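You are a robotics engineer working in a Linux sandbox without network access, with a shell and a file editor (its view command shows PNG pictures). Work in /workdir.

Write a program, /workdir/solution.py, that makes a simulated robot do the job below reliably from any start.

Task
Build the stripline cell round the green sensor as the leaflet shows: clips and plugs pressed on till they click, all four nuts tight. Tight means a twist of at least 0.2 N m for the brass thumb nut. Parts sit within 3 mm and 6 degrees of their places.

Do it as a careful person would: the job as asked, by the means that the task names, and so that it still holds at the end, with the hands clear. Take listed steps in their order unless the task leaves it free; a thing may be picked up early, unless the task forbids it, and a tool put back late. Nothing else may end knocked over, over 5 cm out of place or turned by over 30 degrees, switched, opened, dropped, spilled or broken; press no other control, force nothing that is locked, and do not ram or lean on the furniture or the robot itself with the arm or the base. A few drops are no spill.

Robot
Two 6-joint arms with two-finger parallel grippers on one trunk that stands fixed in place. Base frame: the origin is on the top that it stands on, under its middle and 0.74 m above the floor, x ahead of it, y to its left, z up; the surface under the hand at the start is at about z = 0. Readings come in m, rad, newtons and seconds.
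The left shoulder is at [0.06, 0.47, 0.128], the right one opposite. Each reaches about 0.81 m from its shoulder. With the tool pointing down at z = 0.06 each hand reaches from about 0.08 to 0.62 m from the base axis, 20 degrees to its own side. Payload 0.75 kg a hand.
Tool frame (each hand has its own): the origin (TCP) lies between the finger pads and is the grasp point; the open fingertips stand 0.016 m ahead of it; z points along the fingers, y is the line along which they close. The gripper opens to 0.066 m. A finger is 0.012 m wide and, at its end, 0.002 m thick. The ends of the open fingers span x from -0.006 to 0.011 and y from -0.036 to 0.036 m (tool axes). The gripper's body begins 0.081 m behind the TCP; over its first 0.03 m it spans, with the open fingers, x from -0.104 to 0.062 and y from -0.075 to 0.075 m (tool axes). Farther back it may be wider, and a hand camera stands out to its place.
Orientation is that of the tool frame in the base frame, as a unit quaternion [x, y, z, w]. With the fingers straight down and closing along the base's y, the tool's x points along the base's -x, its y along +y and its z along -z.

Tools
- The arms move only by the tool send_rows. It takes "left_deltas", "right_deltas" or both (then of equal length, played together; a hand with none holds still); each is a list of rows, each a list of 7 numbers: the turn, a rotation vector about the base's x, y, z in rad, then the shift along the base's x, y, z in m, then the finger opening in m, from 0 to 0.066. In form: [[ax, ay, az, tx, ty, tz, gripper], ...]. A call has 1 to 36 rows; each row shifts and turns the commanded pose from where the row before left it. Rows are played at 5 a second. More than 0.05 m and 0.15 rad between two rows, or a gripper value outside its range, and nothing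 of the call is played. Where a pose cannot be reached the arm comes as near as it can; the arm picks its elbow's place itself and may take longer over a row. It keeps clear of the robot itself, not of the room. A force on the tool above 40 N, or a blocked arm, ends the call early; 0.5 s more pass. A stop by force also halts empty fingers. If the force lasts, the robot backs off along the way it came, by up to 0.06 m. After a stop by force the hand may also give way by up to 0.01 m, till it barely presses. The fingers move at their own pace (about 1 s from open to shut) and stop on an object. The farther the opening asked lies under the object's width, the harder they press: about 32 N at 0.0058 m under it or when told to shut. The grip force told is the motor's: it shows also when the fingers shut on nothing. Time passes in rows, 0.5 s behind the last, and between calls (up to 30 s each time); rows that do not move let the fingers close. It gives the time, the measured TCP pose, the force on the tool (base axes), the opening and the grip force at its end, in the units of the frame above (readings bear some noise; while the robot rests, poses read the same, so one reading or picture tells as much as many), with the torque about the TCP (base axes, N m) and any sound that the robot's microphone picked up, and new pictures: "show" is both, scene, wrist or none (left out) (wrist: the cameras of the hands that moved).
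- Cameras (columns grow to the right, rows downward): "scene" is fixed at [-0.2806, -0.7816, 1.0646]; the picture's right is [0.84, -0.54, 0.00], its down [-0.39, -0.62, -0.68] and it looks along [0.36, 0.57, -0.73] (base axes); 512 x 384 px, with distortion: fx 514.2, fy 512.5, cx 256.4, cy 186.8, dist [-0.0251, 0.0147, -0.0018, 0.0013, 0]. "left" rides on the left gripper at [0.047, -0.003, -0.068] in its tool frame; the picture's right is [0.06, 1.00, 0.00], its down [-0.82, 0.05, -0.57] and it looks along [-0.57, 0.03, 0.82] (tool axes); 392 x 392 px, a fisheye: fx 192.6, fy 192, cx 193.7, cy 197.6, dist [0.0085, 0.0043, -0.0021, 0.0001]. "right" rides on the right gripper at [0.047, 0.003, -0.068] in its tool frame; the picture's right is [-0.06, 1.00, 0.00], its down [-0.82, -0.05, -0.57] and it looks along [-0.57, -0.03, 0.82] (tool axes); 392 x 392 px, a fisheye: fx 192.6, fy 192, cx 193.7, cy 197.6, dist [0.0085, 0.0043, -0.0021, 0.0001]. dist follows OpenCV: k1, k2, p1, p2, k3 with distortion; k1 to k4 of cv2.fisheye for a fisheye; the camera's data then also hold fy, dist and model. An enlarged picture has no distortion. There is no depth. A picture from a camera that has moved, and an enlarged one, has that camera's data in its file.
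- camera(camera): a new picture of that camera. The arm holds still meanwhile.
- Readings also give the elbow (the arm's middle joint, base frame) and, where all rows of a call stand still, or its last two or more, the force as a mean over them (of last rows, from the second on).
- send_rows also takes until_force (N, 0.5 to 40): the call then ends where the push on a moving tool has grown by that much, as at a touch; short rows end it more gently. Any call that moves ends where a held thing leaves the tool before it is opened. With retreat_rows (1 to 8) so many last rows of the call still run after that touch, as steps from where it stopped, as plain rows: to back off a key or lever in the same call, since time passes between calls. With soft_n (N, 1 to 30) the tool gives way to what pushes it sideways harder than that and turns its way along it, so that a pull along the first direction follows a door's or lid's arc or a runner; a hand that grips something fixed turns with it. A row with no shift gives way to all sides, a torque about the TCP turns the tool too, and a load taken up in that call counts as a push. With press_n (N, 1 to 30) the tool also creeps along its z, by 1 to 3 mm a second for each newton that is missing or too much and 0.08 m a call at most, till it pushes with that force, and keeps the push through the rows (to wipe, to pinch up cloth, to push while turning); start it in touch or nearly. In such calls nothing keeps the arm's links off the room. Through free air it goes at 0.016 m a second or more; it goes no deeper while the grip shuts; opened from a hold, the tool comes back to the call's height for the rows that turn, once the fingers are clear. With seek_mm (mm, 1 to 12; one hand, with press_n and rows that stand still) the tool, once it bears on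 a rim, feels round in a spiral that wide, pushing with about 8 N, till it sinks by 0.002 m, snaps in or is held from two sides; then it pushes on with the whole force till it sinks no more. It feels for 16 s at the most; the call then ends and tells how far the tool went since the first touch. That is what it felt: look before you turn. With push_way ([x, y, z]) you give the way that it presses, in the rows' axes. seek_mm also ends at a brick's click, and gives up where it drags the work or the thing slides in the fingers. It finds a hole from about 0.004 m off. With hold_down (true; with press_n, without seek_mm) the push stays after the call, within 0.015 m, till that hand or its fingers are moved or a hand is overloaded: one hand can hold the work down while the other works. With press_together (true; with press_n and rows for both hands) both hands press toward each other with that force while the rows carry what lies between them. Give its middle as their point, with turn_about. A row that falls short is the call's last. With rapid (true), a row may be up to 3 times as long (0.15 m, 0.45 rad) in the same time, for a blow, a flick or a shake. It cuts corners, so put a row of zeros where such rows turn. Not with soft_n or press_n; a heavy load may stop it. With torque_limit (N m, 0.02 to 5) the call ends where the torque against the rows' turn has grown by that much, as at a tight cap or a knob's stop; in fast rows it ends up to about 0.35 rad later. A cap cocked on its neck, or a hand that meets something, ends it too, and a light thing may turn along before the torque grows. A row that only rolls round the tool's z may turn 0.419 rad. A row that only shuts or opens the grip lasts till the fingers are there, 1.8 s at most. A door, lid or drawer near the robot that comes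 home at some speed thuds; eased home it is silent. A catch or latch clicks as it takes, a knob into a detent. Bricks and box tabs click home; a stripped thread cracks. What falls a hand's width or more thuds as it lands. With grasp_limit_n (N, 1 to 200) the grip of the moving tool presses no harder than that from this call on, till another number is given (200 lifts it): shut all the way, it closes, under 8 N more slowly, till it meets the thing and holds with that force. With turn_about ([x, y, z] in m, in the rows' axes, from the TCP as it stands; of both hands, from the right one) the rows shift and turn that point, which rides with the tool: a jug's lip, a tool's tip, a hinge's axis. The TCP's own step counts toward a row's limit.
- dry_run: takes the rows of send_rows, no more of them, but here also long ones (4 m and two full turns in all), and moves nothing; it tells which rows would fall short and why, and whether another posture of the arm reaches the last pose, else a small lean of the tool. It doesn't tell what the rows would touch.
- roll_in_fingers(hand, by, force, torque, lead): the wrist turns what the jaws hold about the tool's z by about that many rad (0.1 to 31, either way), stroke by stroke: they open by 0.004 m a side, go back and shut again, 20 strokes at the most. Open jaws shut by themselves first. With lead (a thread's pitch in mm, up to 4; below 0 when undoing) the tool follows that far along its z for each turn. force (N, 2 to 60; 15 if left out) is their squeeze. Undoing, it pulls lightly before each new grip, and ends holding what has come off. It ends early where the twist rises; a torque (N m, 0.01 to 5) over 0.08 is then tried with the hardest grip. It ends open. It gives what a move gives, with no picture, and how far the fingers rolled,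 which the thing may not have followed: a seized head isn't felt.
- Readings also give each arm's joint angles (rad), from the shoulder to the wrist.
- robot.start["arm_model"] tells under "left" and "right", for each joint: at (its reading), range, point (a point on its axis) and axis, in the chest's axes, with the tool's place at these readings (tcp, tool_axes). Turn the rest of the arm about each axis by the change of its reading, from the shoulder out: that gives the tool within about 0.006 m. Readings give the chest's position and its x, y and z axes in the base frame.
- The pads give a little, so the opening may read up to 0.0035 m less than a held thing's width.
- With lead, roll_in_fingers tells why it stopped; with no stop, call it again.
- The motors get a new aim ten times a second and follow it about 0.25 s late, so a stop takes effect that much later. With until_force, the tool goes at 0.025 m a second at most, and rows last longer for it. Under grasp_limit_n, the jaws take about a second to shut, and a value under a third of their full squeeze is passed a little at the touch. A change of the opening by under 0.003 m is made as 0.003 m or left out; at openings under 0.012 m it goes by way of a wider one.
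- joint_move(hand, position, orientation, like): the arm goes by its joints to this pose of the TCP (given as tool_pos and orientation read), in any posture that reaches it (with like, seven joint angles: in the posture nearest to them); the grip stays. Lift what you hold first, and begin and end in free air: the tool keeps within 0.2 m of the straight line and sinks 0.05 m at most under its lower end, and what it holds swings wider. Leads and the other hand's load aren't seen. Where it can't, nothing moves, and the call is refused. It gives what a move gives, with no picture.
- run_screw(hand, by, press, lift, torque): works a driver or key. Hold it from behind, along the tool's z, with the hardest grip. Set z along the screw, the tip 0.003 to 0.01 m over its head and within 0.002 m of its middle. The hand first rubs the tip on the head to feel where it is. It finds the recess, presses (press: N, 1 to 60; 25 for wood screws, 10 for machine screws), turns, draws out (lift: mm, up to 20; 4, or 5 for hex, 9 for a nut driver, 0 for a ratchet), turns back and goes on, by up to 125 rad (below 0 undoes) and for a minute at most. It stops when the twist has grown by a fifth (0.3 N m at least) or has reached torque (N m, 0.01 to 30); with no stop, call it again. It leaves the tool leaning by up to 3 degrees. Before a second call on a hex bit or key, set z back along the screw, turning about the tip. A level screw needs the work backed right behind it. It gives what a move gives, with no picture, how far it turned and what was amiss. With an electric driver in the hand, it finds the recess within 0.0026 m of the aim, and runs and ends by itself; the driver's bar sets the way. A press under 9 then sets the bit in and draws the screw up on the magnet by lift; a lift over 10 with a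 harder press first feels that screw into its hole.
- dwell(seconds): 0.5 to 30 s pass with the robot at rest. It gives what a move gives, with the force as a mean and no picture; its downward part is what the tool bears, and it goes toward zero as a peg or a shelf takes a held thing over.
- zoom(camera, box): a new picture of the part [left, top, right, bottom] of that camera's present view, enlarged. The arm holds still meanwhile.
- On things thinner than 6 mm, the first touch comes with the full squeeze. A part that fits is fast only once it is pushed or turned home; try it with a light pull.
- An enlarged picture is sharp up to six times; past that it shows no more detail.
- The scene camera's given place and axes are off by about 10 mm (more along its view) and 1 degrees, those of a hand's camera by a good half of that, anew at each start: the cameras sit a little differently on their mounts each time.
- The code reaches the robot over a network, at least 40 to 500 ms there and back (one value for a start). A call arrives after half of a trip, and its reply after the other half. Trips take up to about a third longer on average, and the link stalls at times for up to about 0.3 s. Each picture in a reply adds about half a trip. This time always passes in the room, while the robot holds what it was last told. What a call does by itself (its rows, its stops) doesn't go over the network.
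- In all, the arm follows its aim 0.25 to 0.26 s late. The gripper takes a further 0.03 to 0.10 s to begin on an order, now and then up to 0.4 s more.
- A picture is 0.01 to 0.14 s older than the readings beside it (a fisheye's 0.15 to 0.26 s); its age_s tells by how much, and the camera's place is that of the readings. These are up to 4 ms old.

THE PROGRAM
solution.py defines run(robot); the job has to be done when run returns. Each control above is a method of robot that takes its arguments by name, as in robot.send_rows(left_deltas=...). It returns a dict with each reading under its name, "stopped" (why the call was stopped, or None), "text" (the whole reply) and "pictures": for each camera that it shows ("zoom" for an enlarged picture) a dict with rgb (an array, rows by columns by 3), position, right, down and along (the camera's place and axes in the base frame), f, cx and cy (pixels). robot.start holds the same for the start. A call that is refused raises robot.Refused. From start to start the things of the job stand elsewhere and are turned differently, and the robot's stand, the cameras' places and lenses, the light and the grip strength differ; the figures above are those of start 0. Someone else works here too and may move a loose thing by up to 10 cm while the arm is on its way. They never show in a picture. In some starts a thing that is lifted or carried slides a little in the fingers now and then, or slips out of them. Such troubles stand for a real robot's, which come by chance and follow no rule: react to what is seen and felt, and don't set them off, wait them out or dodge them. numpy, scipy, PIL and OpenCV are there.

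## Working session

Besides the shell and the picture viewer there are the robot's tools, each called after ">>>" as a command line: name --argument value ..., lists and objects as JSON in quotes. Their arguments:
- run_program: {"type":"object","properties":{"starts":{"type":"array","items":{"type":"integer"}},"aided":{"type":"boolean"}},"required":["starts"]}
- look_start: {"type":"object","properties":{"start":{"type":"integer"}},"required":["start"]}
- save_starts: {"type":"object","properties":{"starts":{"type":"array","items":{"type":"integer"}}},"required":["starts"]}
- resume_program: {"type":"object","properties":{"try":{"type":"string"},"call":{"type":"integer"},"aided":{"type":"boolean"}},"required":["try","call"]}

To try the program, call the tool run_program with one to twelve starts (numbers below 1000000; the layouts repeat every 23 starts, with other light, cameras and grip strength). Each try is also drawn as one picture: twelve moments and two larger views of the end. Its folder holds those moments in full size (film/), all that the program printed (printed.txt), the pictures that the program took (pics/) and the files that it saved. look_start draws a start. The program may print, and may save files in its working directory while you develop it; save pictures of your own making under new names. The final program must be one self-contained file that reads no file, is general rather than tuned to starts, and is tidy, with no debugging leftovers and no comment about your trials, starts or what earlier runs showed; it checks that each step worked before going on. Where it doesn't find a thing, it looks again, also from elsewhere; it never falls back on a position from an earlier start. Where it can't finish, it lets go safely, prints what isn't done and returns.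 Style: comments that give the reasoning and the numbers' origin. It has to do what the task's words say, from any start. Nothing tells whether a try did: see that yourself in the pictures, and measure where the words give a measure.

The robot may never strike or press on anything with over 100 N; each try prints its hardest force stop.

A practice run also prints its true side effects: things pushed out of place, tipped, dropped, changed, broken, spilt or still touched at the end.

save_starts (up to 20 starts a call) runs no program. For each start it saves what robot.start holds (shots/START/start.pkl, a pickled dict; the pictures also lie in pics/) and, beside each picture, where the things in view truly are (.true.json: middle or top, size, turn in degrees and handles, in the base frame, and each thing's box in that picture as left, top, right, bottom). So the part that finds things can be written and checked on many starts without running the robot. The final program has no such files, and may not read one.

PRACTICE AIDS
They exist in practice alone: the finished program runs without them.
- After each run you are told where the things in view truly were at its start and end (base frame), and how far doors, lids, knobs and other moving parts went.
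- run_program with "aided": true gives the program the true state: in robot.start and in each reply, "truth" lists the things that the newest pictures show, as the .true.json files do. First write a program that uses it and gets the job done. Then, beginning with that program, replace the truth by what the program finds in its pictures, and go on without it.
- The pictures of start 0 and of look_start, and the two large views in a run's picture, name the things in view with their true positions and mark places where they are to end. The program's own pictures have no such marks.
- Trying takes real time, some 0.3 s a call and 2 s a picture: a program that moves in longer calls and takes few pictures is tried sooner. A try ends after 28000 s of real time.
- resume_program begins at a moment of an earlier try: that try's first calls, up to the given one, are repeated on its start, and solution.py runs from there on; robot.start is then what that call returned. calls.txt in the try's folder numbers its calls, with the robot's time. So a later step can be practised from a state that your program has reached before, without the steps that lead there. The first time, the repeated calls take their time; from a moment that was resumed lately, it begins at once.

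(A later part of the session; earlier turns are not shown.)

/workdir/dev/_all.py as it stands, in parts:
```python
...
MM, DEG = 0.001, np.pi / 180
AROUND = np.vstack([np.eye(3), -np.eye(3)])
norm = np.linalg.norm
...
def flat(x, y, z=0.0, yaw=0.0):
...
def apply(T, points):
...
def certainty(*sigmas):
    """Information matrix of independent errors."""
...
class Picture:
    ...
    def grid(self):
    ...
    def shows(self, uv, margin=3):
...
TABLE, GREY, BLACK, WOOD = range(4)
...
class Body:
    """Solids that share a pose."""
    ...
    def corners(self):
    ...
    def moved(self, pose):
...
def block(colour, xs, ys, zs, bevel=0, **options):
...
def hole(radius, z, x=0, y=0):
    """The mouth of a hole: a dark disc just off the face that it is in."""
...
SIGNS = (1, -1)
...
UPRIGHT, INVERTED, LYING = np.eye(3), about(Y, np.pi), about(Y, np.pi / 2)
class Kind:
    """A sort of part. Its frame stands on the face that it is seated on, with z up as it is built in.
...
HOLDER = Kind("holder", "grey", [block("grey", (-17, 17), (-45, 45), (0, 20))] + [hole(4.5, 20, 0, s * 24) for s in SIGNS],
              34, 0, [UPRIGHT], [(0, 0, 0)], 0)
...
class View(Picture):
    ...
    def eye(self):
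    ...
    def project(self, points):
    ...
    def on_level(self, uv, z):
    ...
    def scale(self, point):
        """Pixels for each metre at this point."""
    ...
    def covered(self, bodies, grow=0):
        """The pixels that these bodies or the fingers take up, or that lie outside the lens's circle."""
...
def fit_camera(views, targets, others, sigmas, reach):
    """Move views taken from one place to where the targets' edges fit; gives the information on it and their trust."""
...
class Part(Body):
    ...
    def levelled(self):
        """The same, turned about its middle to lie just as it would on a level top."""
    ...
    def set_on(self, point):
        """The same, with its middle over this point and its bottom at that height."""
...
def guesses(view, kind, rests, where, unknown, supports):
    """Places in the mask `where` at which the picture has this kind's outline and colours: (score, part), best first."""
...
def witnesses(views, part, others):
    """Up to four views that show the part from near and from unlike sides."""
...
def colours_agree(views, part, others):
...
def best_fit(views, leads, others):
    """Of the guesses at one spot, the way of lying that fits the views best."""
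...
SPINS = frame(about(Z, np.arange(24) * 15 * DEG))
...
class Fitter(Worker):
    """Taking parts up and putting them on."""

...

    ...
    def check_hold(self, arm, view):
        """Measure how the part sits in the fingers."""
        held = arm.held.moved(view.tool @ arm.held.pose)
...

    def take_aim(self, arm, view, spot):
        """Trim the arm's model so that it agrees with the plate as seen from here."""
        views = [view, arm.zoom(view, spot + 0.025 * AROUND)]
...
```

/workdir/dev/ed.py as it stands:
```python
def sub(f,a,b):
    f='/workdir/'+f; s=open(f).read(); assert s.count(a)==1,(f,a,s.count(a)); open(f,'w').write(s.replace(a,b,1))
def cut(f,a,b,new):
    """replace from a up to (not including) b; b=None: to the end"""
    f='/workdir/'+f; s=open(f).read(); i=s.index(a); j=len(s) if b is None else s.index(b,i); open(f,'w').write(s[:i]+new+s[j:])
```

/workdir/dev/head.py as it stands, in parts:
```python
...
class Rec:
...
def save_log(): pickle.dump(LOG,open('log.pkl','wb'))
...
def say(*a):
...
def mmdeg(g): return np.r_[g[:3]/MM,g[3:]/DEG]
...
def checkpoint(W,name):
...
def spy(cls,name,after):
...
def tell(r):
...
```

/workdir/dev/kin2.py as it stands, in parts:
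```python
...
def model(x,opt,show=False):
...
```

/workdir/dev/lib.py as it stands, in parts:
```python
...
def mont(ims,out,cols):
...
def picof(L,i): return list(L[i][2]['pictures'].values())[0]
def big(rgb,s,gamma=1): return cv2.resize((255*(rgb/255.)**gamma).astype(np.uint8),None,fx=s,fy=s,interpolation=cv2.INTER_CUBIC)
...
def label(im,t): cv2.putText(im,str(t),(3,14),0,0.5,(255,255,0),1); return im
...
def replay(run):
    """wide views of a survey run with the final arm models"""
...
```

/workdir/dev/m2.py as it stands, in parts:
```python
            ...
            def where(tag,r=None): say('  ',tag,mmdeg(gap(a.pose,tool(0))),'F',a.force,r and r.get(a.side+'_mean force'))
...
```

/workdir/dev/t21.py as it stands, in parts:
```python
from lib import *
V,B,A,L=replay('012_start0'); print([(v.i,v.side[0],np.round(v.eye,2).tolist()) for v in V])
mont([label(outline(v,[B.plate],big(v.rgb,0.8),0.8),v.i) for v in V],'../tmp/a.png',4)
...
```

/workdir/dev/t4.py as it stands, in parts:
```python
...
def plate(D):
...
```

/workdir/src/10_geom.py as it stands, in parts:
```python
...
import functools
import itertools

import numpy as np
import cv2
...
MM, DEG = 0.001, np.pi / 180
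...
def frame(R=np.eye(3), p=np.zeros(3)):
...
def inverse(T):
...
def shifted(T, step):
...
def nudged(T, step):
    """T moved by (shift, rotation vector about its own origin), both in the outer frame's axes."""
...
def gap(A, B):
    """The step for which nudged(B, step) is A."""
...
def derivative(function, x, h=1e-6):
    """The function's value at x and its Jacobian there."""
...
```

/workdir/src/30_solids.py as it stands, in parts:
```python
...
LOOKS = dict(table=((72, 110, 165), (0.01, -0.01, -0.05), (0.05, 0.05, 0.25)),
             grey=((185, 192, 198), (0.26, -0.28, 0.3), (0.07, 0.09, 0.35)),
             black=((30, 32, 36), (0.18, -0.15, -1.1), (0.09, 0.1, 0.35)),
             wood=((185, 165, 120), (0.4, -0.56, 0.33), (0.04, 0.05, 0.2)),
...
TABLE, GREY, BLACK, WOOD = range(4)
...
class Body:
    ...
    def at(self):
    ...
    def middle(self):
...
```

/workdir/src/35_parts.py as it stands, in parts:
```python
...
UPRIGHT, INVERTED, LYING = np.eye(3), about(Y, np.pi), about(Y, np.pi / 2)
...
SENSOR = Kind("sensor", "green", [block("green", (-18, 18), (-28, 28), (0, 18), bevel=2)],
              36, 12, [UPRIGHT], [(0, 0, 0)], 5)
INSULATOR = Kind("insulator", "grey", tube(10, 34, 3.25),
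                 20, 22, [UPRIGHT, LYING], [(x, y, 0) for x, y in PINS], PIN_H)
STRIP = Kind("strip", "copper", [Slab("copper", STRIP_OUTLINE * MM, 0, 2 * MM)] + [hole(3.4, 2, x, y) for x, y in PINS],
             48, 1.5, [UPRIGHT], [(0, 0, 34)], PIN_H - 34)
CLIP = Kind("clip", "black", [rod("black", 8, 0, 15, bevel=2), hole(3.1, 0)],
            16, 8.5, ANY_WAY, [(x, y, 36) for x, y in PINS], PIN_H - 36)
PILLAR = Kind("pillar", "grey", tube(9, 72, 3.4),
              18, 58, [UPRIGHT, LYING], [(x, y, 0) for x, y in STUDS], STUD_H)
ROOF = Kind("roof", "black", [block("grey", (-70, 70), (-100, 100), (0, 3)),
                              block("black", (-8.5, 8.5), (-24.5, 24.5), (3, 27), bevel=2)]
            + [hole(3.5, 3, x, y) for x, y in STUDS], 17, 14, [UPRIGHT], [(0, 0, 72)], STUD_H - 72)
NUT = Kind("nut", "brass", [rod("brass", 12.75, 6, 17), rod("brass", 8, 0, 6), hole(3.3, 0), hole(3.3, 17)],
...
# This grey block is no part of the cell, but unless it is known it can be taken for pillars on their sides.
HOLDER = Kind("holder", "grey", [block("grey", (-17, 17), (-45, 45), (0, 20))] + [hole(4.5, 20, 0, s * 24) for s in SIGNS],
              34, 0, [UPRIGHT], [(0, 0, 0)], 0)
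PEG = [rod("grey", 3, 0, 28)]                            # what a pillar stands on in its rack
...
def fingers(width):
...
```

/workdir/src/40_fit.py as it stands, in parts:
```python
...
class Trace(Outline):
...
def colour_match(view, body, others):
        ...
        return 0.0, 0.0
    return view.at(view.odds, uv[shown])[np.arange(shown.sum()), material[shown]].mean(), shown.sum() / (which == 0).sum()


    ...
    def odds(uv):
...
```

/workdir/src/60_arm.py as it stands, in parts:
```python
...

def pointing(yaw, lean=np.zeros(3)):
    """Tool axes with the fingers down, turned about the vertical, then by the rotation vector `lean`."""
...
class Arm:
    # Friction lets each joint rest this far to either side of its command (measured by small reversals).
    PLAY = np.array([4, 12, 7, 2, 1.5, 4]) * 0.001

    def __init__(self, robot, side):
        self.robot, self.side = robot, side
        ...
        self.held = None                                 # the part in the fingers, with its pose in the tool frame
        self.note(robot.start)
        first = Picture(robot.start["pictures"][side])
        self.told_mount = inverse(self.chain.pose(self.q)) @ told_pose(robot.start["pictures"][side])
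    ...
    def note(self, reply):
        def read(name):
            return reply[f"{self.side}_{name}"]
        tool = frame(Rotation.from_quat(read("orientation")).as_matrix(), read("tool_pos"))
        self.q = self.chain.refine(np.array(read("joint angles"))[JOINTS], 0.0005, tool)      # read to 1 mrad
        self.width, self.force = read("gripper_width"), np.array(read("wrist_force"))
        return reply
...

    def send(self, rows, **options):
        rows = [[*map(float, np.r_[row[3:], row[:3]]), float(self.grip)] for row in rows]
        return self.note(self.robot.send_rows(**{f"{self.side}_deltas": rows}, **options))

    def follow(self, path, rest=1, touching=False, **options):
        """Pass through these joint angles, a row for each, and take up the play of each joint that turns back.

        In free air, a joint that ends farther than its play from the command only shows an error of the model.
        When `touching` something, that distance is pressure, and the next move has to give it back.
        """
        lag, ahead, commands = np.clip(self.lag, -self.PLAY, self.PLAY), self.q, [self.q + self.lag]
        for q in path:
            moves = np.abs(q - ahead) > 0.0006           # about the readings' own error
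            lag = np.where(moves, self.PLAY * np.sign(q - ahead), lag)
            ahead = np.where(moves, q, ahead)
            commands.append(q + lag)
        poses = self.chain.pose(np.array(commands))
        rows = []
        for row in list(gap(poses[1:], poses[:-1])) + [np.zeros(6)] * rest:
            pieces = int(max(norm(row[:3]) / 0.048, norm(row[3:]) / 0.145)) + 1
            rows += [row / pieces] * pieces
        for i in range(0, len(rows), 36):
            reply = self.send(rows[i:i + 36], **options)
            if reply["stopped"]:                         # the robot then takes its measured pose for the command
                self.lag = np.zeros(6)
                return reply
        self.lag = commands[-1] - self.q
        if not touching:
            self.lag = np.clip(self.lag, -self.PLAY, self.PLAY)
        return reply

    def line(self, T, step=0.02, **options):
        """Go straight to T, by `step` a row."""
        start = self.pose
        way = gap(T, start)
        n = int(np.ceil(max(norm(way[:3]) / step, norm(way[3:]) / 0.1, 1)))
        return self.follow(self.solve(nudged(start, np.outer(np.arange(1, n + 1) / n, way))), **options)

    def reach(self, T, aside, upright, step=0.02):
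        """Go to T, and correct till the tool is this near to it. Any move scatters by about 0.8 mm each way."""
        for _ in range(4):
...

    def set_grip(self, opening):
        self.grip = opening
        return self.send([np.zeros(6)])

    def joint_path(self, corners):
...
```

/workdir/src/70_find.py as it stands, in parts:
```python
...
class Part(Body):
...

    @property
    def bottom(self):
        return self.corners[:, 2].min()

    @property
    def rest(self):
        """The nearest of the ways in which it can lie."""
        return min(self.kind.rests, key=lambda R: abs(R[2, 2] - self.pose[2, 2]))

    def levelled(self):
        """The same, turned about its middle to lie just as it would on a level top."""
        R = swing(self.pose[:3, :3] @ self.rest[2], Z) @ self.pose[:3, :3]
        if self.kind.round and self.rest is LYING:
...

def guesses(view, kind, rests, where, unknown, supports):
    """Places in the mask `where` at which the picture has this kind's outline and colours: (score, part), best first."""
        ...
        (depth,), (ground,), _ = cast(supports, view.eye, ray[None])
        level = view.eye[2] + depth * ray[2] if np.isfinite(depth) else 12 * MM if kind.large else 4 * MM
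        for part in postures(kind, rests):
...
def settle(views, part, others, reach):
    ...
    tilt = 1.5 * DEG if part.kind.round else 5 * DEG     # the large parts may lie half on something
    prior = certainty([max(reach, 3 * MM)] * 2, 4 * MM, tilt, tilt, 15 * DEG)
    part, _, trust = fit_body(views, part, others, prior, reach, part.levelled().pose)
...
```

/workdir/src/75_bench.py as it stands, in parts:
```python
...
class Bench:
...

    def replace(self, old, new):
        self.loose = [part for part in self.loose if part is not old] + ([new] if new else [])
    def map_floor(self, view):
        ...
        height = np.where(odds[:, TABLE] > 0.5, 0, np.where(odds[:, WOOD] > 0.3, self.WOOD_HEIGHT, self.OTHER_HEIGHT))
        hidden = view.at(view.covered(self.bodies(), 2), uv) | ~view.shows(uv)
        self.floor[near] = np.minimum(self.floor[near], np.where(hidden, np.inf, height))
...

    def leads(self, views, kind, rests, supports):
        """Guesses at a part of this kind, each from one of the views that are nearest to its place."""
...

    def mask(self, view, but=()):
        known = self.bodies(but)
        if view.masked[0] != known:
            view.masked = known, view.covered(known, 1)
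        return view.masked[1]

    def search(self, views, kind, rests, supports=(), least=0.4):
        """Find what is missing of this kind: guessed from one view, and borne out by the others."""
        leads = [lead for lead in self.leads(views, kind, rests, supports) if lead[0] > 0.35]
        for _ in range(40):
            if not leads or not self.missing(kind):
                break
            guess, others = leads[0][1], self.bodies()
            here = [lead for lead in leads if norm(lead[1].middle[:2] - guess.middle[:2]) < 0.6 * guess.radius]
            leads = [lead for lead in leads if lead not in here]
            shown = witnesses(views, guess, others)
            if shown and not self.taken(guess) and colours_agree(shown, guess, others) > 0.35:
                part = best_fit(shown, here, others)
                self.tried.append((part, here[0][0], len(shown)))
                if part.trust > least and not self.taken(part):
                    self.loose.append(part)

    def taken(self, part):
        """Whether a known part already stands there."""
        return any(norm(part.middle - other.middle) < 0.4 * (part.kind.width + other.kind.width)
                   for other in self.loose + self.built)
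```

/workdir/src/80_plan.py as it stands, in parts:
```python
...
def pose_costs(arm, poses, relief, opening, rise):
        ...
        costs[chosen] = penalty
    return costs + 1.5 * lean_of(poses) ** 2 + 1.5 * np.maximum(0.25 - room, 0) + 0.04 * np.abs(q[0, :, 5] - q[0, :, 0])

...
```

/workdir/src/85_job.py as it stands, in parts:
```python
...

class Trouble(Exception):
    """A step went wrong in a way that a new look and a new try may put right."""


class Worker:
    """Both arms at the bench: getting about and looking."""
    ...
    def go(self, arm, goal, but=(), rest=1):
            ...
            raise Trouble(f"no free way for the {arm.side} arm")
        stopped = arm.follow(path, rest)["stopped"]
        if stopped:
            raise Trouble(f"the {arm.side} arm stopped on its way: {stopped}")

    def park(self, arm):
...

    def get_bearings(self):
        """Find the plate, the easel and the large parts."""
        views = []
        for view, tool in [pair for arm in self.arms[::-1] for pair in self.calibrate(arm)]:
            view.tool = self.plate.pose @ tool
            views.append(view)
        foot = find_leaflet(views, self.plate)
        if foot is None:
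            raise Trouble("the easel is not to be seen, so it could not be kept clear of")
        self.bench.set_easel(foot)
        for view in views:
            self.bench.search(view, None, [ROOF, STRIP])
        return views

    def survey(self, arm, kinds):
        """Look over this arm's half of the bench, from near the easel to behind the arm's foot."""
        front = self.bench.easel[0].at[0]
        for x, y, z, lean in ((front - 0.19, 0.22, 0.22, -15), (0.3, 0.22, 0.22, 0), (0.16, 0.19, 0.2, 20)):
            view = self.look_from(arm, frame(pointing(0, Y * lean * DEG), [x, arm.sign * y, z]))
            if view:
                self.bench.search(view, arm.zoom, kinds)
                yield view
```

View /workdir/tmp/a.png

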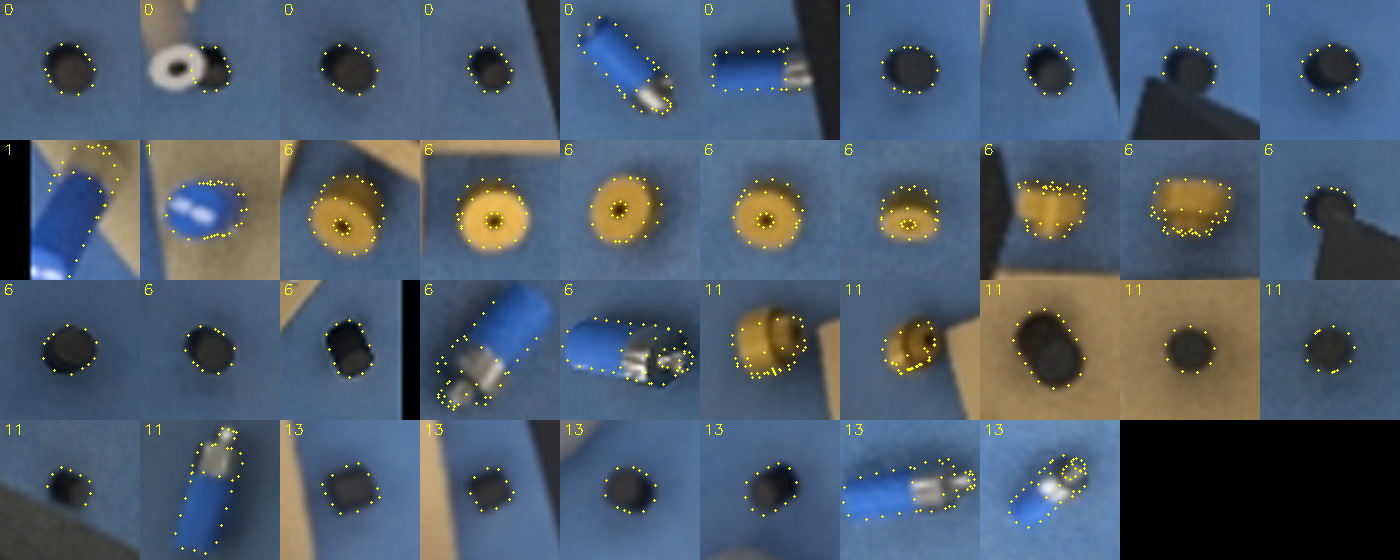

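```bash
cd /workdir/dev && python - <<'E'
from ed import *
sub('src/30_solids.py','black=((30, 32, 36), (0.18, -0.15, -1.1), (0.09, 0.1, 0.35))','black=((30, 32, 36), (0.22, -0.2, -0.9), (0.1, 0.11, 0.35))')
sub('src/30_solids.py','(0.26, -0.28, 0.3), (0.07, 0.09, 0.35))','(0.26, -0.28, 0.33), (0.07, 0.09, 0.3))')
sub('src/40_fit.py','''    return view.at(view.odds, uv[shown])[np.arange(shown.sum()), material[shown]].mean(), shown.sum() / (which == 0).sum()
''','''    odds = view.at(view.odds, uv[shown] + AROUND[:, None, :2]).max(0)       # blur mixes the colours at a rim
    return odds[np.arange(shown.sum()), material[shown]].mean(), shown.sum() / (which == 0).sum()
''')
cut('src/75_bench.py','    def leads','    def taken','''    def mask(self, view, but=()):
        known = self.bodies(but)
        if view.masked[0] != known:
            view.masked = known, view.covered(known, 1)
        return view.masked[1]

    def leads(self, views, kind, rests, supports):
        """Guesses at a part of this kind, each from one of the views that are nearest to its place."""
        def distance(view, spots):
            uv = view.project(spots)
            return np.where(view.shows(uv, 20) & ~view.at(self.mask(view, supports), uv), norm(spots - view.eye, axis=-1), 1)
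        found = []
        for view in views:
            spots = view.on_level(view.grid[::8, ::8] + 3.5, 0.02)
            nearest = np.min([distance(other, spots) for other in views], 0)
            near = view.near(spots) & (norm(spots - view.eye, axis=-1) < 1.15 * nearest)
            unknown = self.mask(view, supports)
            found += guesses(view, kind, rests, np.kron(near, np.ones((8, 8), bool)) & ~unknown, unknown, supports)
        return sorted((lead for lead in found if lead[0] > 0.3), key=lambda lead: -lead[0])

    def search(self, views, kind, rests, supports=()):
        """Find what is missing of this kind: guessed from one view, and borne out by the others."""
        leads, doubtful = self.leads(views, kind, rests, supports) if self.missing(kind) else [], []
        for _ in range(40):
            if not leads or not self.missing(kind):
                break
            guess, others = leads[0][1], self.bodies()
            here = [lead for lead in leads if norm(lead[1].middle[:2] - guess.middle[:2]) < 0.6 * guess.radius]
            leads = [lead for lead in leads if lead not in here]
            shown = witnesses(views, guess, others)
            if shown and self.possible(guess, shown[0]) and colours_agree(shown, guess, others) > 0.4:
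                part = best_fit(shown, here, others)
                self.tried.append((part, here[0][0], len(shown)))
                if self.possible(part, shown[0]):
                    (self.loose if part.trust > 0.55 and len(shown) > 1 else doubtful).append(part)
        for part in sorted(doubtful, key=lambda part: -part.trust):
            if part.trust > 0.3 and self.missing(kind) and not self.taken(part):
                self.loose.append(part)

    def possible(self, part, view):
        """Whether the part could be there: on the bench and not beyond its edge, where no known part stands."""
        ring = apply(flat(*part.middle[:2]), SPINS[:, :3, 0] * (part.radius + 0.02))
        ground = view.at(view.odds, view.project(ring))[:, [TABLE, WOOD]].sum(1)
        ground[self.relief().top(ring) > 0] = 1
        return ground.mean() > 0.4 and not self.taken(part)

''')
E
cat > t24.py <<'E'
from lib import *
D=[]
for run in('012_start0','012_start1','012_start13'):
    V,B,A,L=replay(run); B.search(V,HOLDER,[UPRIGHT]); p=B.loose[0]; D.append((witnesses(V,p,[]),p))
def sc(w,l,h,y,r):
    k=Kind('h','grey',[block("grey", (-w/2,w/2), (-l/2,l/2), (0, h))] + [hole(r, h, 0, s * y) for s in SIGNS],w,0,[UPRIGHT],[(0,0,0)],0); t=0
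    for W,p in D:
        q=Part(k,p.levelled().pose).set_on(np.r_[p.middle[:2],0]); q,_,tr=fit_body(W,q,[],certainty(3*MM,3*MM,.5*MM,.01,.01,.1),3*MM); t+=tr
    return t/3
x=[34,90,12,24,4.5]
for it in range(2):
    for i,vals in enumerate(([30,32,34,36,38],[82,84,86,88,90,92],[10,12,14,16,18],[20,21,22,23,24,25],[3.5,4,4.5,5])):
        s=[sc(*(x[:i]+[v]+x[i+1:])) for v in vals]; x[i]=vals[int(np.argmax(s))]
    print(x,max(s))
E
python t24.py
```

```text
[36, 90, 10, 25, 3.5] 0.7799536754584416
[36, 90, 10, 25, 3.5] 0.7799536754584416
```

```bash
cd /workdir/dev && python - <<'E'
from ed import *
sub('src/35_parts.py','''[block("grey", (-17, 17), (-45, 45), (0, 20))] + [hole(4.5, 20, 0, s * 24) for s in SIGNS],
              34,''','''[block("grey", (-18, 18), (-45, 45), (0, 10))] + [hole(3.7, 10, 0, s * 25) for s in SIGNS],
              36,''')
sub('src/75_bench.py','''        ring = apply(flat(*part.middle[:2]), SPINS[:, :3, 0] * (part.radius + 0.02))
        ground = view.at(view.odds, view.project(ring))[:, [TABLE, WOOD]].sum(1)
        ground[self.relief().top(ring) > 0] = 1
        return ground.mean() > 0.4 and not self.taken(part)
''','''        ring = view.project(apply(flat(*part.middle[:2]), SPINS[:, :3, 0] * (part.radius + 0.02)))
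        ground = view.at(view.odds, ring[view.shows(ring) & ~view.at(self.mask(view), ring)])[:, [TABLE, WOOD]]
        return ground.sum() >= 0.5 * len(ground) - 1 and not self.taken(part)
''')
sub('src/70_find.py','def guesses(view, kind, rests, where, unknown, supports):','def guesses(view, kind, rests, where, unknown, supports, floor):')
sub('src/70_find.py','else 12 * MM if kind.large else 4 * MM','else floor')
sub('src/75_bench.py','''            found += guesses(view, kind, rests, np.kron(near, np.ones((8, 8), bool)) & ~unknown, unknown, supports)
''','''            where = np.kron(near, np.ones((8, 8), bool)) & ~unknown
            found += guesses(view, kind, rests, where, unknown, supports, self.WOOD_HEIGHT / (1 if kind.large else 3))
''')
E
python t22.py 012_start{0,1,6,11,13}
```

```text
0 roof(6s) 79/8 stri(3s) 77/10 hold(4s) 72/2 sens(2s) 70/2 -30/-2! -27/0! -31/2! -28/-0! -26/0! blue(3s) 59L/-3 red (2s) 54L/2 -30/2 nut(5s) 65/-1 66/-0 65/-1 56/0 pill(5s) 56/8 52/8 50/8 56/7 -24/0! insu(2s) 75/0 72/0 clip(4s) 67/-0 64/0
1 roof(6s) 79/10 stri(3s) 79/10 hold(5s) 73/3 sens(2s) 69/-2 -26/-2! blue(2s) 38/10 red (2s) 60L/0 nut(5s) 66/-0 59/-1 57/0 70/8 pill(4s) 55/7 53/8 56/7 54/7 -32/-0! -26/6! insu(3s) 73/-0 73/-0 clip(4s) 66/1 62/1
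6 roof(5s) 78/0 stri(3s MISS1) hold(3s) 73/3 sens(2s) 80/-0 blue(3s) 48L/0 -20L/-2! red (2s) 64L/1 nut(4s) 65/1 57/2 48L/0 58L/-0 pill(3s) 62/8 55/8 61/8 65/8 insu(3s) 74/0 75/1 clip(6s) 72/0 64/3
11 roof(5s) 78/12 stri(3s) 77/8 hold(5s) 71/3 sens(2s) 77/-4 blue(2s) 53L/3 red (3s) 53L/-0 nut(6s) 59/-1 66/0 57/-1 50L/0 pill(3s) 60/8 66/8 59/8 65/7 insu(3s) 74/1 68/-2 clip(7s) 58/-1 54/7 -42L/6 -23L/2! -26L/4! -20L/5!
13 roof(6s) 80/3 stri(3s) 77/8 hold(5s) 72/4 sens(2s) 70/3 blue(2s) 49L/-0 red (2s) 60L/-1 nut(5s) 60/0 61/-1 60/-0 56/2 -48L/6 pill(3s) 62/8 58/8 56/8 -27/4! 57/7 insu(2s) 71/1 73/0 clip(6s) 65/0 65L/-2
```

```bash
cd /workdir/dev && python - <<'E'
from ed import *
sub('src/35_parts.py','(-45, 45), (0, 10))] + [hole(3.7, 10,','(-45, 45), (0, 12))] + [hole(3.7, 12,')
cut('src/60_arm.py','    def send','    def line','''    def send(self, rows, **options):
        rows = [[*map(float, np.r_[row[3:], row[:3]]), float(self.grip)] for row in rows]
        return self.note(self.robot.send_rows(**{f"{self.side}_deltas": rows}, **options))

    def command(self, joints, rest, touching):
        """Move the command through these joint angles, a row for each, and let `rest` more rows pass.

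        In free air, a joint that ends farther than its play from the command only shows an error of the model.
        When `touching` something, that distance is pressure, and the next move has to give it back.
        """
        poses, rows = self.chain.pose(np.vstack([self.q + self.lag, joints])), []
        for row in list(gap(poses[1:], poses[:-1])) + [np.zeros(6)] * rest:
            pieces = int(max(norm(row[:3]) / 0.048, norm(row[3:]) / 0.145)) + 1
            rows += [row / pieces] * pieces
        for i in range(0, len(rows), 36):
            stopped = self.send(rows[i:i + 36])["stopped"]
            if stopped:                                  # the robot then takes its measured pose for the command
                self.lag = np.zeros(6)
                raise Trouble(f"the {self.side} arm stopped: {stopped}")
        self.lag = joints[-1] - self.q if touching else np.clip(joints[-1] - self.q, -self.PLAY, self.PLAY)

    def follow(self, path, rest=1, touching=False):
        """Pass through these joint angles, and take up the play of each joint that turns back."""
        lag, ahead, commands = np.clip(self.lag, -self.PLAY, self.PLAY), self.q, []
        for q in path:
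            moves = np.abs(q - ahead) > 0.0006           # about the readings' own error
            lag = np.where(moves, self.PLAY * np.sign(q - ahead), lag)
            ahead = np.where(moves, q, ahead)
            commands.append(q + lag)
        self.command(np.array(commands), rest, touching)

    def bear(self, force):
        """Push straight down with this force (N) on what the tool touches; with none, just ease off.

        A command that merely lies deeper would also push sideways, by a fifth of the force or more. So each
        joint is set off by just what its own share of the load takes.
        """
        _, J = derivative(lambda q: self.chain.pose(q)[:3, 3], self.q)
        load = -force * J[2] / self.STIFFNESS
        goal = self.q + load + np.clip(load, -self.PLAY, self.PLAY)
        self.command(np.linspace(self.q + self.lag, goal, 3 + int(force / 6))[1:], 2 if force else 0, True)

''')
cut('src/60_arm.py','    def line','    def set_grip','''    def line(self, T, step=0.02, touching=False):
        """Go straight to T, by `step` a row; gives how far the tool ends above T."""
        start = self.pose
        way = gap(T, start)
        n = int(np.ceil(max(norm(way[:3]) / step, norm(way[3:]) / 0.1, 1)))
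        self.follow(self.solve(nudged(start, np.outer(np.arange(1, n + 1) / n, way))), 1, touching)
        return self.pose[2, 3] - T[2, 3]

    def reach(self, T, aside, upright, step=0.01):
        """Go to T, and correct till the tool is this near to it. Any move scatters by about 0.8 mm each way."""
        for _ in range(3):
            if abs(self.line(T, step)) < upright and norm((T - self.pose)[:2, 3]) < aside:
                break

''')
sub('src/60_arm.py','''        return self.send([np.zeros(6)])
''','''        self.send([np.zeros(6)])
''')
sub('src/60_arm.py','''1.5, 4]) * 0.001
''','''1.5, 4]) * 0.001
    STIFFNESS = np.array([43, 265, 227, 78, 37, 10])    # N m for each rad between a joint and its command
''')
sub('src/60_arm.py','''        self.note(robot.start)
''','''        self.clicks = 0
        self.note(robot.start)
''')
sub('src/60_arm.py','''        return reply

    @property
    def pose''','''        self.clicks += bool(re.search("heard:.*(snap|click)", reply["text"]))
        return reply

    @property
    def pose''')
sub('src/60_arm.py','''def pointing(''','''class Trouble(Exception):
    """A step went wrong in a way that a new look and a new try may put right."""


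def pointing(''')
sub('src/10_geom.py','import itertools\n','import itertools\nimport re\n')
cut('src/85_job.py','class Trouble','class Worker','')
sub('src/85_job.py','''        stopped = arm.follow(path, rest)["stopped"]
        if stopped:
            raise Trouble(f"the {arm.side} arm stopped on its way: {stopped}")
''','''        arm.follow(path, rest)
''')
cut('src/85_job.py','    def get_bearings',None,'''    def get_bearings(self):
        """Find the plate and the easel; gives the views that this took."""
        views = []
        for view, tool in [pair for arm in self.arms[::-1] for pair in self.calibrate(arm)]:
            view.tool = self.plate.pose @ tool
            views.append(view)
        foot = find_leaflet(views, self.plate)
        if foot is None:
            raise Trouble("the easel is not to be seen, so it could not be kept clear of")
        self.bench.set_easel(foot)
        return views

    def survey(self):
        """Views of the whole bench, from near the easel to behind the arms' feet."""
        front, views = self.bench.easel[0].at[0], []
        for arm in sorted(self.arms, key=lambda arm: arm in self.parked):
            for x, y, z, lean in ((0.2, 0.1, 0.21, 25), (0.15, 0.2, 0.2, 20), (0.3, 0.3, 0.22, 0),
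                                  (front - 0.15, 0.12, 0.21, -5), (front - 0.11, 0.3, 0.2, 0)):
                views.append(self.look_from(arm, frame(pointing(0, Y * lean * DEG), [x, arm.sign * y, z])))
        return [view for view in views if view]

    def take_stock(self, views):
        """Find in these views what is still missing, and map what else lies on the bench."""
        # Large parts first, as their edges look like small ones. Grey ones are taken to stand until none is left.
        for kind in (ROOF, STRIP, HOLDER, SENSOR, BLUE_PLUG, RED_PLUG, NUT, PILLAR, INSULATOR, CLIP):
            self.bench.search(views, kind, kind.rests[:1] if kind.colour == GREY else kind.rests)
        for kind in (PILLAR, INSULATOR):
            self.bench.search(views, kind, [LYING])
        for view in views:
            self.bench.map_floor(view)
''')
sub('src/75_bench.py','hidden = view.at(view.covered(self.bodies(), 2), uv) | ~view.shows(uv)','hidden = view.at(ndimage.binary_dilation(self.mask(view)), uv) | ~view.shows(uv)')
sub('src/80_plan.py',"+ 0.04 * np.abs(q[0, :, 5] - q[0, :, 0])","+ 0.1 * np.abs(q[0] - arm.q).max(1)")
E
cat > ../src/87_skills.py <<'E'


class Fitter(Worker):
    """Taking parts up and putting them on."""

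    def direct_plan(self, part, relief, ways):
        """The best way to bring the part straight to a seat that is still open, or None."""
        kind, plans = part.kind, []
        for seat in self.bench.open_seats(kind):
            goals = self.plate.pose @ seat @ (SPINS if kind.round else HALF_TURNS)
            plans.append(best_plan(ways, goals, relief, kind.entry + 0.03))
        return cheapest(plans)

    def plan(self, part):
        relief = self.bench.relief([part])
        return self.direct_plan(part, relief, ways_to_take(self.arms, part, relief))

    def examine(self, arm, part):
        """The loose part as it lies now, from close above it; None if it isn't there."""
        kind, others = part.kind, self.bench.bodies([part])
        view = arm.look()
        if kind.large:
            seen = settle([view], part, others, 6 * MM)
        else:
            view = arm.zoom(view, part.middle + (1.2 * part.radius + 6 * MM) * AROUND)
            near = norm(view.grid - view.project(part.middle), axis=-1) < (0.4 * part.radius + 6 * MM) * view.scale(part.middle)
            leads = guesses(view, kind, kind.rests, near, view.covered([]), [], part.bottom)
            fits = [settle([view], part, others, 4 * MM), best_fit([view], leads, others)]
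            seen = max(filter(None, fits), key=lambda fit: fit.trust + 0.03 * (fit is fits[0]))
        return seen if seen.trust > 0.35 else None

    def approach(self, plan, replan):
        """Hover over the part till a close look bears the plan out; gives the plan as it then stands."""
        for _ in range(4):
            arm, hover = plan.arm, shifted(plan.pick, Z * 0.045)
            arm.grip = opening_for(plan.part.kind)
            self.travel(arm, hover)
            seen = self.examine(arm, plan.part)
            self.bench.replace(plan.part, seen)
            if not seen:
                raise Trouble(f"the {plan.part.kind.name} is no longer where it was")
            before, plan = plan, replan(seen)
            if not plan:
                raise Trouble(f"the {seen.kind.name} lies where it can't be taken")
            change = gap(plan.pick, before.pick)
            if plan.arm is arm and norm(change[:3]) < 15 * MM and norm(change[3:]) < 25 * DEG:
                return plan
        raise Trouble(f"the {seen.kind.name} looks different from each side")

    def grip(self, arm, part, pick):
        """Come down round the part and shut the fingers on it."""
        if norm(gap(pick, arm.pose)[[0, 1, 3, 4, 5]] * [1, 1, 0.05, 0.05, 0.05]) > 4 * MM:
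            arm.line(shifted(pick, Z * 0.04))
        # The arm is soft: if a finger lands on the part, the first 8 mm of the way press with only some 8 N.
        landing = part.corners[:, 2].max() - apply(pick, FINGER[0])[:, 2].min()
        if landing > 12 * MM and arm.line(shifted(pick, Z * (landing - 8 * MM)), 0.012, True) > 5 * MM:
            raise Trouble(f"a finger landed on the {part.kind.name}")
        arm.reach(pick, 1.6 * MM, 1.5 * MM)
        arm.set_grip(0)
        if abs(arm.width + 1.3 * MM - part.kind.width) > 3.5 * MM:      # the pads give by about 1.3 mm
            raise Trouble(f"the fingers did not get the {part.kind.name}")

    def take(self, plan):
        arm, part = plan.arm, plan.part
        self.grip(arm, part, plan.pick)
        arm.held = part.moved(inverse(arm.pose) @ plan.start)
        self.bench.replace(part, None)
        if part.kind is PILLAR and part.rest is UPRIGHT:
            self.bench.pegs.append(Body(PEG, flat(*part.at)))
        arm.line(shifted(arm.pose, Z * 0.04), 0.01)

    def check_hold(self, arm, view):
        """Measure how the part sits in the fingers."""
        held = arm.held.moved(view.tool @ arm.held.pose)
        views = [view] if held.kind.large else [arm.zoom(view, held.middle + 1.1 * held.radius * AROUND)]
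        axes = np.kron(np.eye(2), view.tool[:3, :3])
        prior = axes @ certainty(3 * MM, 0.7 * MM, 3 * MM, 1 * DEG, 6 * DEG, 1 * DEG) @ axes.T
        held, _, trust = fit_body(views, held, [], prior, 4 * MM)
        arm.held = held.moved(inverse(view.tool) @ held.pose)
        arm.held.trust = trust * colours_agree(views, held, [])

    def take_aim(self, arm, view, spot):
        """Trim the arm's model so that it agrees with the plate as seen from here."""
        views = [view, arm.zoom(view, spot + 0.025 * AROUND)]
        held = [arm.held.moved(view.tool @ arm.held.pose)] if arm.held else []
        _, trust = fit_camera(views, [self.plate], held + self.bench.built, (3 * MM, 0.01), 12)
        arm.trim = view.tool @ inverse(arm.bent.pose(view.q))
        return trust

    def insert(self, arm, goal):
        """Bring the held part over its pin, stud or socket and down onto its seat."""
        kind = arm.held.kind

        def above(height, aside=np.zeros(2)):
            return shifted(goal, np.r_[aside, height]) @ inverse(arm.held.pose)

        def offset():
            return (arm.pose @ arm.held.pose - goal)[:3, 3]

        # The chamfers catch a part that comes within about 1.2 mm. Where a light tap finds it blocked, the true
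        # place is not that near, and the next tap goes to where it then most likely is.
        places = np.mgrid[-16:17, -16:17].transpose(1, 2, 0) * 0.25 * MM
        odds = (1 + np.square(places / MM).sum(-1) / 3) ** -3
        self.travel(arm, above(kind.entry + 0.03))
        for attempt in range(12):
            if attempt % 3 == 0:
                if attempt:
                    arm.line(above(kind.entry + 0.03))
                view = arm.look()
                self.check_hold(arm, view)
                self.take_aim(arm, view, goal[:3, 3] + Z * kind.entry)
            aim = places.reshape(-1, 2)[ndimage.gaussian_filter(odds, 3).argmax()]
            arm.reach(above(kind.entry + 5 * MM, aim), 1.5 * MM, 3.5 * MM)
            arm.line(above(kind.entry - 7 * MM, aim), 4 * MM, True)
            if offset()[2] < kind.entry - 2.5 * MM:
                break
            odds *= 1 - 0.8 * np.exp(-np.square((places - offset()[:2]) / (1.2 * MM)).sum(-1))
        else:
            raise Trouble(f"the {kind.name} does not go on")
        if kind.entry > 0.02:
            arm.line(above(7 * MM, offset()[:2]), 0.01, True)
        if kind.entry > 6 * MM:
            arm.line(above(-1 * MM, offset()[:2]), 4 * MM, True)
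        return offset()[2]

    def let_go(self, arm, opening):
        arm.bear(0)
        arm.held = None
        arm.set_grip(opening)
        arm.line(shifted(arm.pose, Z * 0.04))

    def hand_for(self, poses, opening, but=()):
        """The arm, and the one of these tool poses, that suit each other best."""
        relief = self.bench.relief(but)
        costs = np.array([pose_costs(arm, poses, relief, opening, 0.04) for arm in self.arms])
        if np.isinf(costs.min()):
            raise Trouble("neither hand can get there")
        side, best = np.unravel_index(costs.argmin(), costs.shape)
        return self.arms[side], poses[best]

    def press_home(self, part):
        """Press on the part's top with the shut fingertips; in a grip it would slide from about 22 N on."""
        top = np.r_[part.at[:2], part.corners[:, 2].max()]
        tips = frame(p=-FINGER[0][:2].mean(0))
        poses = np.concatenate([frame(p=top) @ SPINS @ frame(pointing(0, Y * lean * DEG)) @ tips for lean in (0, -10, 10)])
        arm, pose = self.hand_for(poses, 0, [part])
        arm.grip, before = 0, arm.clicks
        self.travel(arm, shifted(pose, Z * 0.035))
        self.take_aim(arm, arm.look(), top)
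        arm.reach(shifted(pose, Z * 6 * MM), 1.5 * MM, 3 * MM)
        arm.line(shifted(pose, Z * -2 * MM), 4 * MM, True)
        for force in (16, 25, 32):                       # push fits take up to 25 N; the robot stops at 40 N
            if arm.clicks == before:
                arm.bear(force)
        arm.bear(0)
        arm.line(shifted(arm.pose, Z * 0.03))
        return arm.clicks > before
E
python - <<'E'
from ed import *
sub('src/75_bench.py','''    def replace(''','''    def open_seats(self, kind):
        return [seat for seat in kind.seats
                if not any(part.kind is kind and norm(part.at - (self.plate.pose @ seat)[:3, 3]) < 0.02 for part in self.built)]

    def replace(''')
sub('src/80_plan.py','''    @property
    def pick(self):
        return (self.part.levelled() if self.part.kind.round else self.part).pose @ self.spin @ self.grip
''','''    @property
    def start(self):
        return (self.part.levelled() if self.part.kind.round else self.part).pose @ self.spin

    @property
    def pick(self):
        return self.start @ self.grip


def cheapest(plans):
    return min(filter(None, plans), key=lambda plan: plan.cost, default=None)
''')
sub('src/70_find.py','certainty([max(reach, 3 * MM)] * 2, 4 * MM, tilt','certainty([max(reach, 3 * MM)] * 2, 4 * MM if len(views) > 1 else 2 * MM, tilt')
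E
cat > spies.py <<'E'
spy(Arm,'send',lambda r,a,*x,**k:tell(r) and say('   ',tell(r)))
spy(Fitter,'examine',lambda r,W,a,p:say('  seen',p.kind.name,a.side[0],*((mmdeg(gap(r.pose,p.pose))[:3],r.trust,'L' if r.rest is LYING else 'I' if r.rest is INVERTED else 'U',r.bottom/MM) if r else ['NONE'])))
_ch=Fitter.check_hold
def ch(W,a,v):
    h=a.held.pose; _ch(W,a,v); say('  held',mmdeg(gap(a.held.pose,h)).round(1),a.held.trust,'w',a.width/MM)
Fitter.check_hold=ch
spy(Fitter,'take_aim',lambda r,W,a,*x:say('  trim',mmdeg(gap(a.pose,a.bent.pose(a.q))).round(1),r))
GOAL=[None]
_ins=Fitter.insert
def ins(W,a,goal):
    GOAL[0]=goal
    try: return _ins(W,a,goal)
    finally: GOAL[0]=None
Fitter.insert=ins
spy(Arm,'line',lambda r,a,T,step=0,touching=False:touching and GOAL[0] is not None and say('    at',mmdeg(gap(a.pose@a.held.pose,GOAL[0])).round(1),a.force))
_bear=Arm.bear
def bear(a,f):
    p=a.pose; _bear(a,f)
    if f: say('    bear',f,mmdeg(gap(a.pose,p)).round(1),a.force)
Arm.bear=bear
E
cat > m1.py <<'E'
def run(robot):
    R=Rec(robot)
    try:
        W=Fitter(R); V=W.get_bearings()+W.survey(); W.take_stock(V); W.bench.tried=[]
        say([(k.name,W.bench.missing(k)) for k in STEPS if W.bench.missing(k)])
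        for n,kind in list(enumerate((SENSOR,INSULATOR,INSULATOR,STRIP,CLIP,CLIP,PILLAR,PILLAR,PILLAR,PILLAR,ROOF,BLUE_PLUG,RED_PLUG,NUT))):
            checkpoint(W,n)
            plan=cheapest(W.plan(p) for p in W.bench.loose if p.kind is kind)
            if not plan: say('no plan',kind.name); continue
            plan=W.approach(plan,W.plan); a=plan.arm
            say(kind.name,a.side,plan.cost,lean_of(plan.pick)/DEG,lean_of(plan.goal@plan.grip)/DEG)
            W.take(plan); W.insert(a,plan.goal); p=a.held.moved(plan.goal); W.bench.built.append(p); W.let_go(a,opening_for(kind))
            v=a.look(); a.zoom(v,p.middle+0.03*AROUND)
            if kind in(CLIP,BLUE_PLUG,RED_PLUG): say('click',W.press_home(p))
        checkpoint(W,'b')
    finally: save_log()
E
cd .. && python dev/mk.py spies m1
```

```text
1841 lines
```

>>> run_program --starts '[1]'

```text
start 1: the program crashed; ended at 327 s after 215 calls; force stops 0; side effects: none; picture: runs/025_start1/film.png
truly, at the start (base frame, m): pillar middle [0.386, 0.239, 0.044], turned 175.0 degrees; pillar middle [0.382, 0.187, 0.044], turned 175.0 degrees; pillar middle [0.334, 0.243, 0.044], turned 175.0 degrees; pillar middle [0.33, 0.191, 0.044], turned 175.0 degrees; white insulator middle [0.521, 0.109, 0.017], turned 115.0 degrees; white insulator middle [0.342, 0.344, 0.017], turned 37.0 degrees; green sensor middle [0.067, -0.294, 0.009], turned -16.0 degrees; copper strip middle [0.457, 0.115, 0.013], turned -90.0 degrees; cell roof middle [0.469, -0.118, 0.026], turned -87.0 degrees; brass thumb nut middle [0.412, -0.262, 0.009], turned -84.0 degrees; brass thumb nut middle [0.347, -0.357, 0.009], turned -26.0 degrees; brass thumb nut middle [0.227, -0.226, 0.017], turned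 180.0 degrees; brass thumb nut middle [0.479, -0.298, 0.009], turned -114.0 degrees; contact clip middle [0.255, 0.304, 0.008], turned 100.0 degrees; contact clip middle [0.167, 0.324, 0.008], turned 15.0 degrees; blue attenuator middle [0.252, -0.276, 0.033], turned 53.0 degrees
truly, at the end (base frame, m): pillar middle [0.386, 0.239, 0.044], turned 175.0 degrees; pillar middle [0.229, 0.032, 0.048], turned 174.0 degrees; pillar middle [0.334, 0.244, 0.044], turned 175.0 degrees; pillar middle [0.341, 0.032, 0.048], turned -156.0 degrees; white insulator middle [0.285, -0.11, 0.029], turned 173.0 degrees; white insulator middle [0.285, 0.07, 0.029], turned 22.0 degrees; copper strip middle [0.285, -0.021, 0.047], turned -90.0 degrees; cell roof middle [0.469, -0.118, 0.026], turned -87.0 degrees; brass thumb nut middle [0.412, -0.262, 0.009], turned -84.0 degrees; brass thumb nut middle [0.347, -0.357, 0.009], turned -26.0 degrees; brass thumb nut middle [0.227, -0.226, 0.017], turned 180.0 degrees; brass thumb nut middle [0.479, -0.298, 0.009], turned -114.0 degrees; contact clip middle [0.255, 0.304, 0.008], turned 100.0 degrees; contact clip middle [0.285, 0.07, 0.056], turned 97.0 degrees; blue attenuator middle [0.252, -0.276, 0.033], turned 53.0 degrees; red load middle [0.186, -0.344, 0.009], turned -143.0 degrees
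 0.3  0.7 -0.  -0.1 -0.1] 0.79
[130]     at [-0.6  0.4  2.1  0.1  0.   0.1] [ 2.1 -3.6  1.6]
[131]     at [ 0.1  0.5  1.2 -0.4 -0.4  0.1] [ 3.  -9.4  8.2]
[136] checkpoint 4 t 232.0 wall 288
[139]   seen clip l [ 2.98 -1.38  0.08] 0.75 U -0.48
[139] clip left 0.95 20.0 20.0
[146]   held [ 1.7 -0.5 -0.6  3.   5.8  0.8] 0.46 w 15.0
[147]   trim [-0.8 -0.3  0.2  0.  -0.  -0.1] 0.78
[149]     at [-0.3 -1.1  5.6  0.1 -0.4  0.2] [ 1.2  0.2 12.7]
[150]     heard: snap
[150]     at [-0.2 -0.4 -0.1  0.5 -0.2  0.3] [-1.5  6.1 19.2]
[158]   trim [ 0.4  0.2 -0.2 -0.5  0.5 -0.1] 0.73
[161]     bear 16 [-0.3 -0.  -0.  -0.2  0.   0.2] [ 5.1 -7.  19.3]
[162]     bear 25 [-0.1  0.2 -0.1 -0.1  0.1  0.3] [ 4.5 -5.4 28.6]
[163]     bear 32 [-0.1  0.1  0.  -0.1  0.   0.2] [  9.1 -12.3  34.7]
[165] click False
[165] checkpoint 5 t 269.1 wall 347
[165] no plan clip
[165] checkpoint 6 t 269.1 wall 348
[168]   seen pillar l [0.67 0.23 0.46] 0.69 U 10.54
[168] pillar left 0.31 0.0 0.0
[177]   held [ 0.   0.1  0.6 -0.   0.2  0. ] 0.44 w 16.8
[178]   trim [-0.7 -0.9 -0.7  0.2 -0.5  0.1] 0.7
[181]     at [-0.5  0.5 80.9 -0.1  0.2  0.1] [ 0.9 -2.9  2.1]
[182]     at [-0.1 -0.4 10.6 -0.7  0.2  0.3] [ 1.8 -4.   3.8]
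[183]     at [ 0.  -0.3  1.6 -0.5  0.2  0.3] [ 1.9 -3.8  3.8]
[188] checkpoint 7 t 295.3 wall 386
[191]   seen pillar l [ 2.2  -0.66 -0.35] 0.68 U 9.87
[191] pillar left 0.36 0.0 0.0
[199]   held [-0.4  0.8  0.1 -0.2 -0.1  0. ] 0.4 w 16.3
[200]   trim [ 0.8 -0.5  1.  -0.1  0.1 -0.1] 0.73
[204]     at [-0.2 -0.3 80.5 -0.2  0.1 -0.3] [  8.3 -14.8   2.7]
[205]     at [ 0.9 -1.1 12.2 -1.1 -0.8  0.1] [ 4.5 -4.5  4.6]
[206]     at [ 0.5 -0.7  1.9 -0.8 -0.3 -0.2] [-4.3  6.6 -0.2]
[211] checkpoint 8 t 321.2 wall 428
[214]   seen pillar l [1.02 3.45 0.25] 0.66 U 10.53
[214] pillar left 0.7 20.0 20.0
Traceback (most recent call last):
  File "solution.py", line 1837, in run
    W.take(plan); W.insert(a,plan.goal); p=a.held.moved(plan.goal); W.bench.built.append(p); W.let_go(a,opening_for(kind))
    ~~~~~~^^^^^^
  File "solution.py", line 1655, in take
    self.grip(arm, part, plan.pick)
    ~~~~~~~~~^^^^^^^^^^^^^^^^^^^^^^
  File "solution.py", line 1647, in grip
    raise Trouble(f"a finger landed on the {part.kind.name}")
<run_path>.Trouble: a finger landed on the pillar
```

```bash
cd /workdir && head -42 runs/025_start1/printed.txt | cut -c1-150; cd dev; python -c "
from lib import *
L=load('025_start1')
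for c in range(211,len(L)):
    n,k,r=L[c]
    if n=='send_rows': d=np.sum(k['left_deltas'],0); print(c,len(k['left_deltas']),np.round(d[3:6]*1000,1),np.array(r['left_tool_pos'])*1000,r['left_wrist_force'],r['left_gripper_width'],r['t'])
P=[i for i,x in enumerate(L) if x[0] in('camera','zoom')]
mont([label(big(picof(L,i)['rgb'],0.8),i) for i in P if i in (138,139,145,146,147,154,155,213,214,187,188,176,177)][:12],'../tmp/a.png',4)
"
```

```text
[43] [('red plug', 1)]
[43] checkpoint 0 t 80.0 wall 126
[46]   seen sensor r [-0.2   1.57  2.07] 0.75 U 1.54
[46] sensor right 0.4 0.38 0.0
[53]   held [-3.3 -0.9  2.4 -1.6  4.  -1.4] 0.51 w 34.9
[54]   trim [-0.7  1.   1.6  0.3 -0.5  0.3] 0.66
[58]     at [ 0.8 -2.4  0.5 -0.3 -0.2 -0.4] [ 0.7 -1.4 16.5]
[63] checkpoint 1 t 135.0 wall 172
[67]   seen insulator l [1.84 1.34 0.29] 0.76 U 2.6
[67] insulator left 0.33 0.0 0.0
[76]   held [-0.1 -0.1 -0.1  0.  -0.1 -0. ] 0.5 w 18.7
[77]   trim [-0.6 -0.2 -0.8 -0.1 -0.  -0. ] 0.74
[81]     at [-0.2  0.4 38.2 -0.   0.2 -0.3] [ 0.6 -0.9  3.5]
[82]     at [-0.1 -0.   9.  -0.4 -0.1  0.1] [ 2.2 -2.8  3.1]
[83]     at [-0.1 -0.1  0.8 -0.4 -0.2  0.1] [1.1 0.6 2.9]
[88] checkpoint 2 t 165.7 wall 203
[91]   seen insulator l [0.5  0.86 0.13] 0.76 U 2.45
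[91] insulator left 1.09 20.0 20.0
[101]   held [-1.   0.8 -0.  -0.1  0.  -0. ] 0.58 w 18.3
[102]   trim [ 1.1 -0.5  1.5  0.3  0.3  0.3] 0.77
[106]     at [ 3.6  0.3 47.5 -0.6 -0.3  0.5] [ 0.2  1.4 10.6]
[109]     at [-0.1  0.6 35.4 -0.1  0.   0.1] [ 2.2 -6.6  2.2]
[110]     at [-0.6  0.5  8.9 -0.2 -0.1 -0.1] [ 1.2 -3.   3.6]
[111]     at [-0.5  0.4  3.  -0.5 -0.1 -0.1] [ 1.1 -2.3  2.9]
[116] checkpoint 3 t 204.4 wall 253
[118]   seen strip l [ 0.41 -0.56  2.72] 0.78 U 12.58
[118] strip left 0.3 2.71 0.0
[126]   held [ 0.4 -2.1  1.1  0.7 -0.6 -0.1] 0.76 w 46.5
[127]   trim [ 0.1  0.3  0.7 -0.  -0.1 -0.1] 0.79
[130]     at [-0.6  0.4  2.1  0.1  0.   0.1] [ 2.1 -3.6  1.6]
[131]     at [ 0.1  0.5  1.2 -0.4 -0.4  0.1] [ 3.  -9.4  8.2]
[136] checkpoint 4 t 232.0 wall 288
[139]   seen clip l [ 2.98 -1.38  0.08] 0.75 U -0.48
[139] clip left 0.95 20.0 20.0
[146]   held [ 1.7 -0.5 -0.6  3.   5.8  0.8] 0.46 w 15.0
[147]   trim [-0.8 -0.3  0.2  0.  -0.  -0.1] 0.78
[149]     at [-0.3 -1.1  5.6  0.1 -0.4  0.2] [ 1.2  0.2 12.7]
[150]     heard: snap
[150]     at [-0.2 -0.4 -0.1  0.5 -0.2  0.3] [-1.5  6.1 19.2]
[158]   trim [ 0.4  0.2 -0.2 -0.5  0.5 -0.1] 0.73
[161]     bear 16 [-0.3 -0.  -0.  -0.2  0.   0.2] [ 5.1 -7.  19.3]
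[162]     bear 25 [-0.1  0.2 -0.1 -0.1  0.1  0.3] [ 4.5 -5.4 28.6]
212 11 [ 46.9 219.1  -5.7] [386.  241.  122.3] [8.9, -3.8, 0.1] 0.0283 324.6
215 5 [ -0.5   2.9 -42.9] [386.3 245.   87.7] [0.8, -0.3, 3.3] 0.0283 326.8
```

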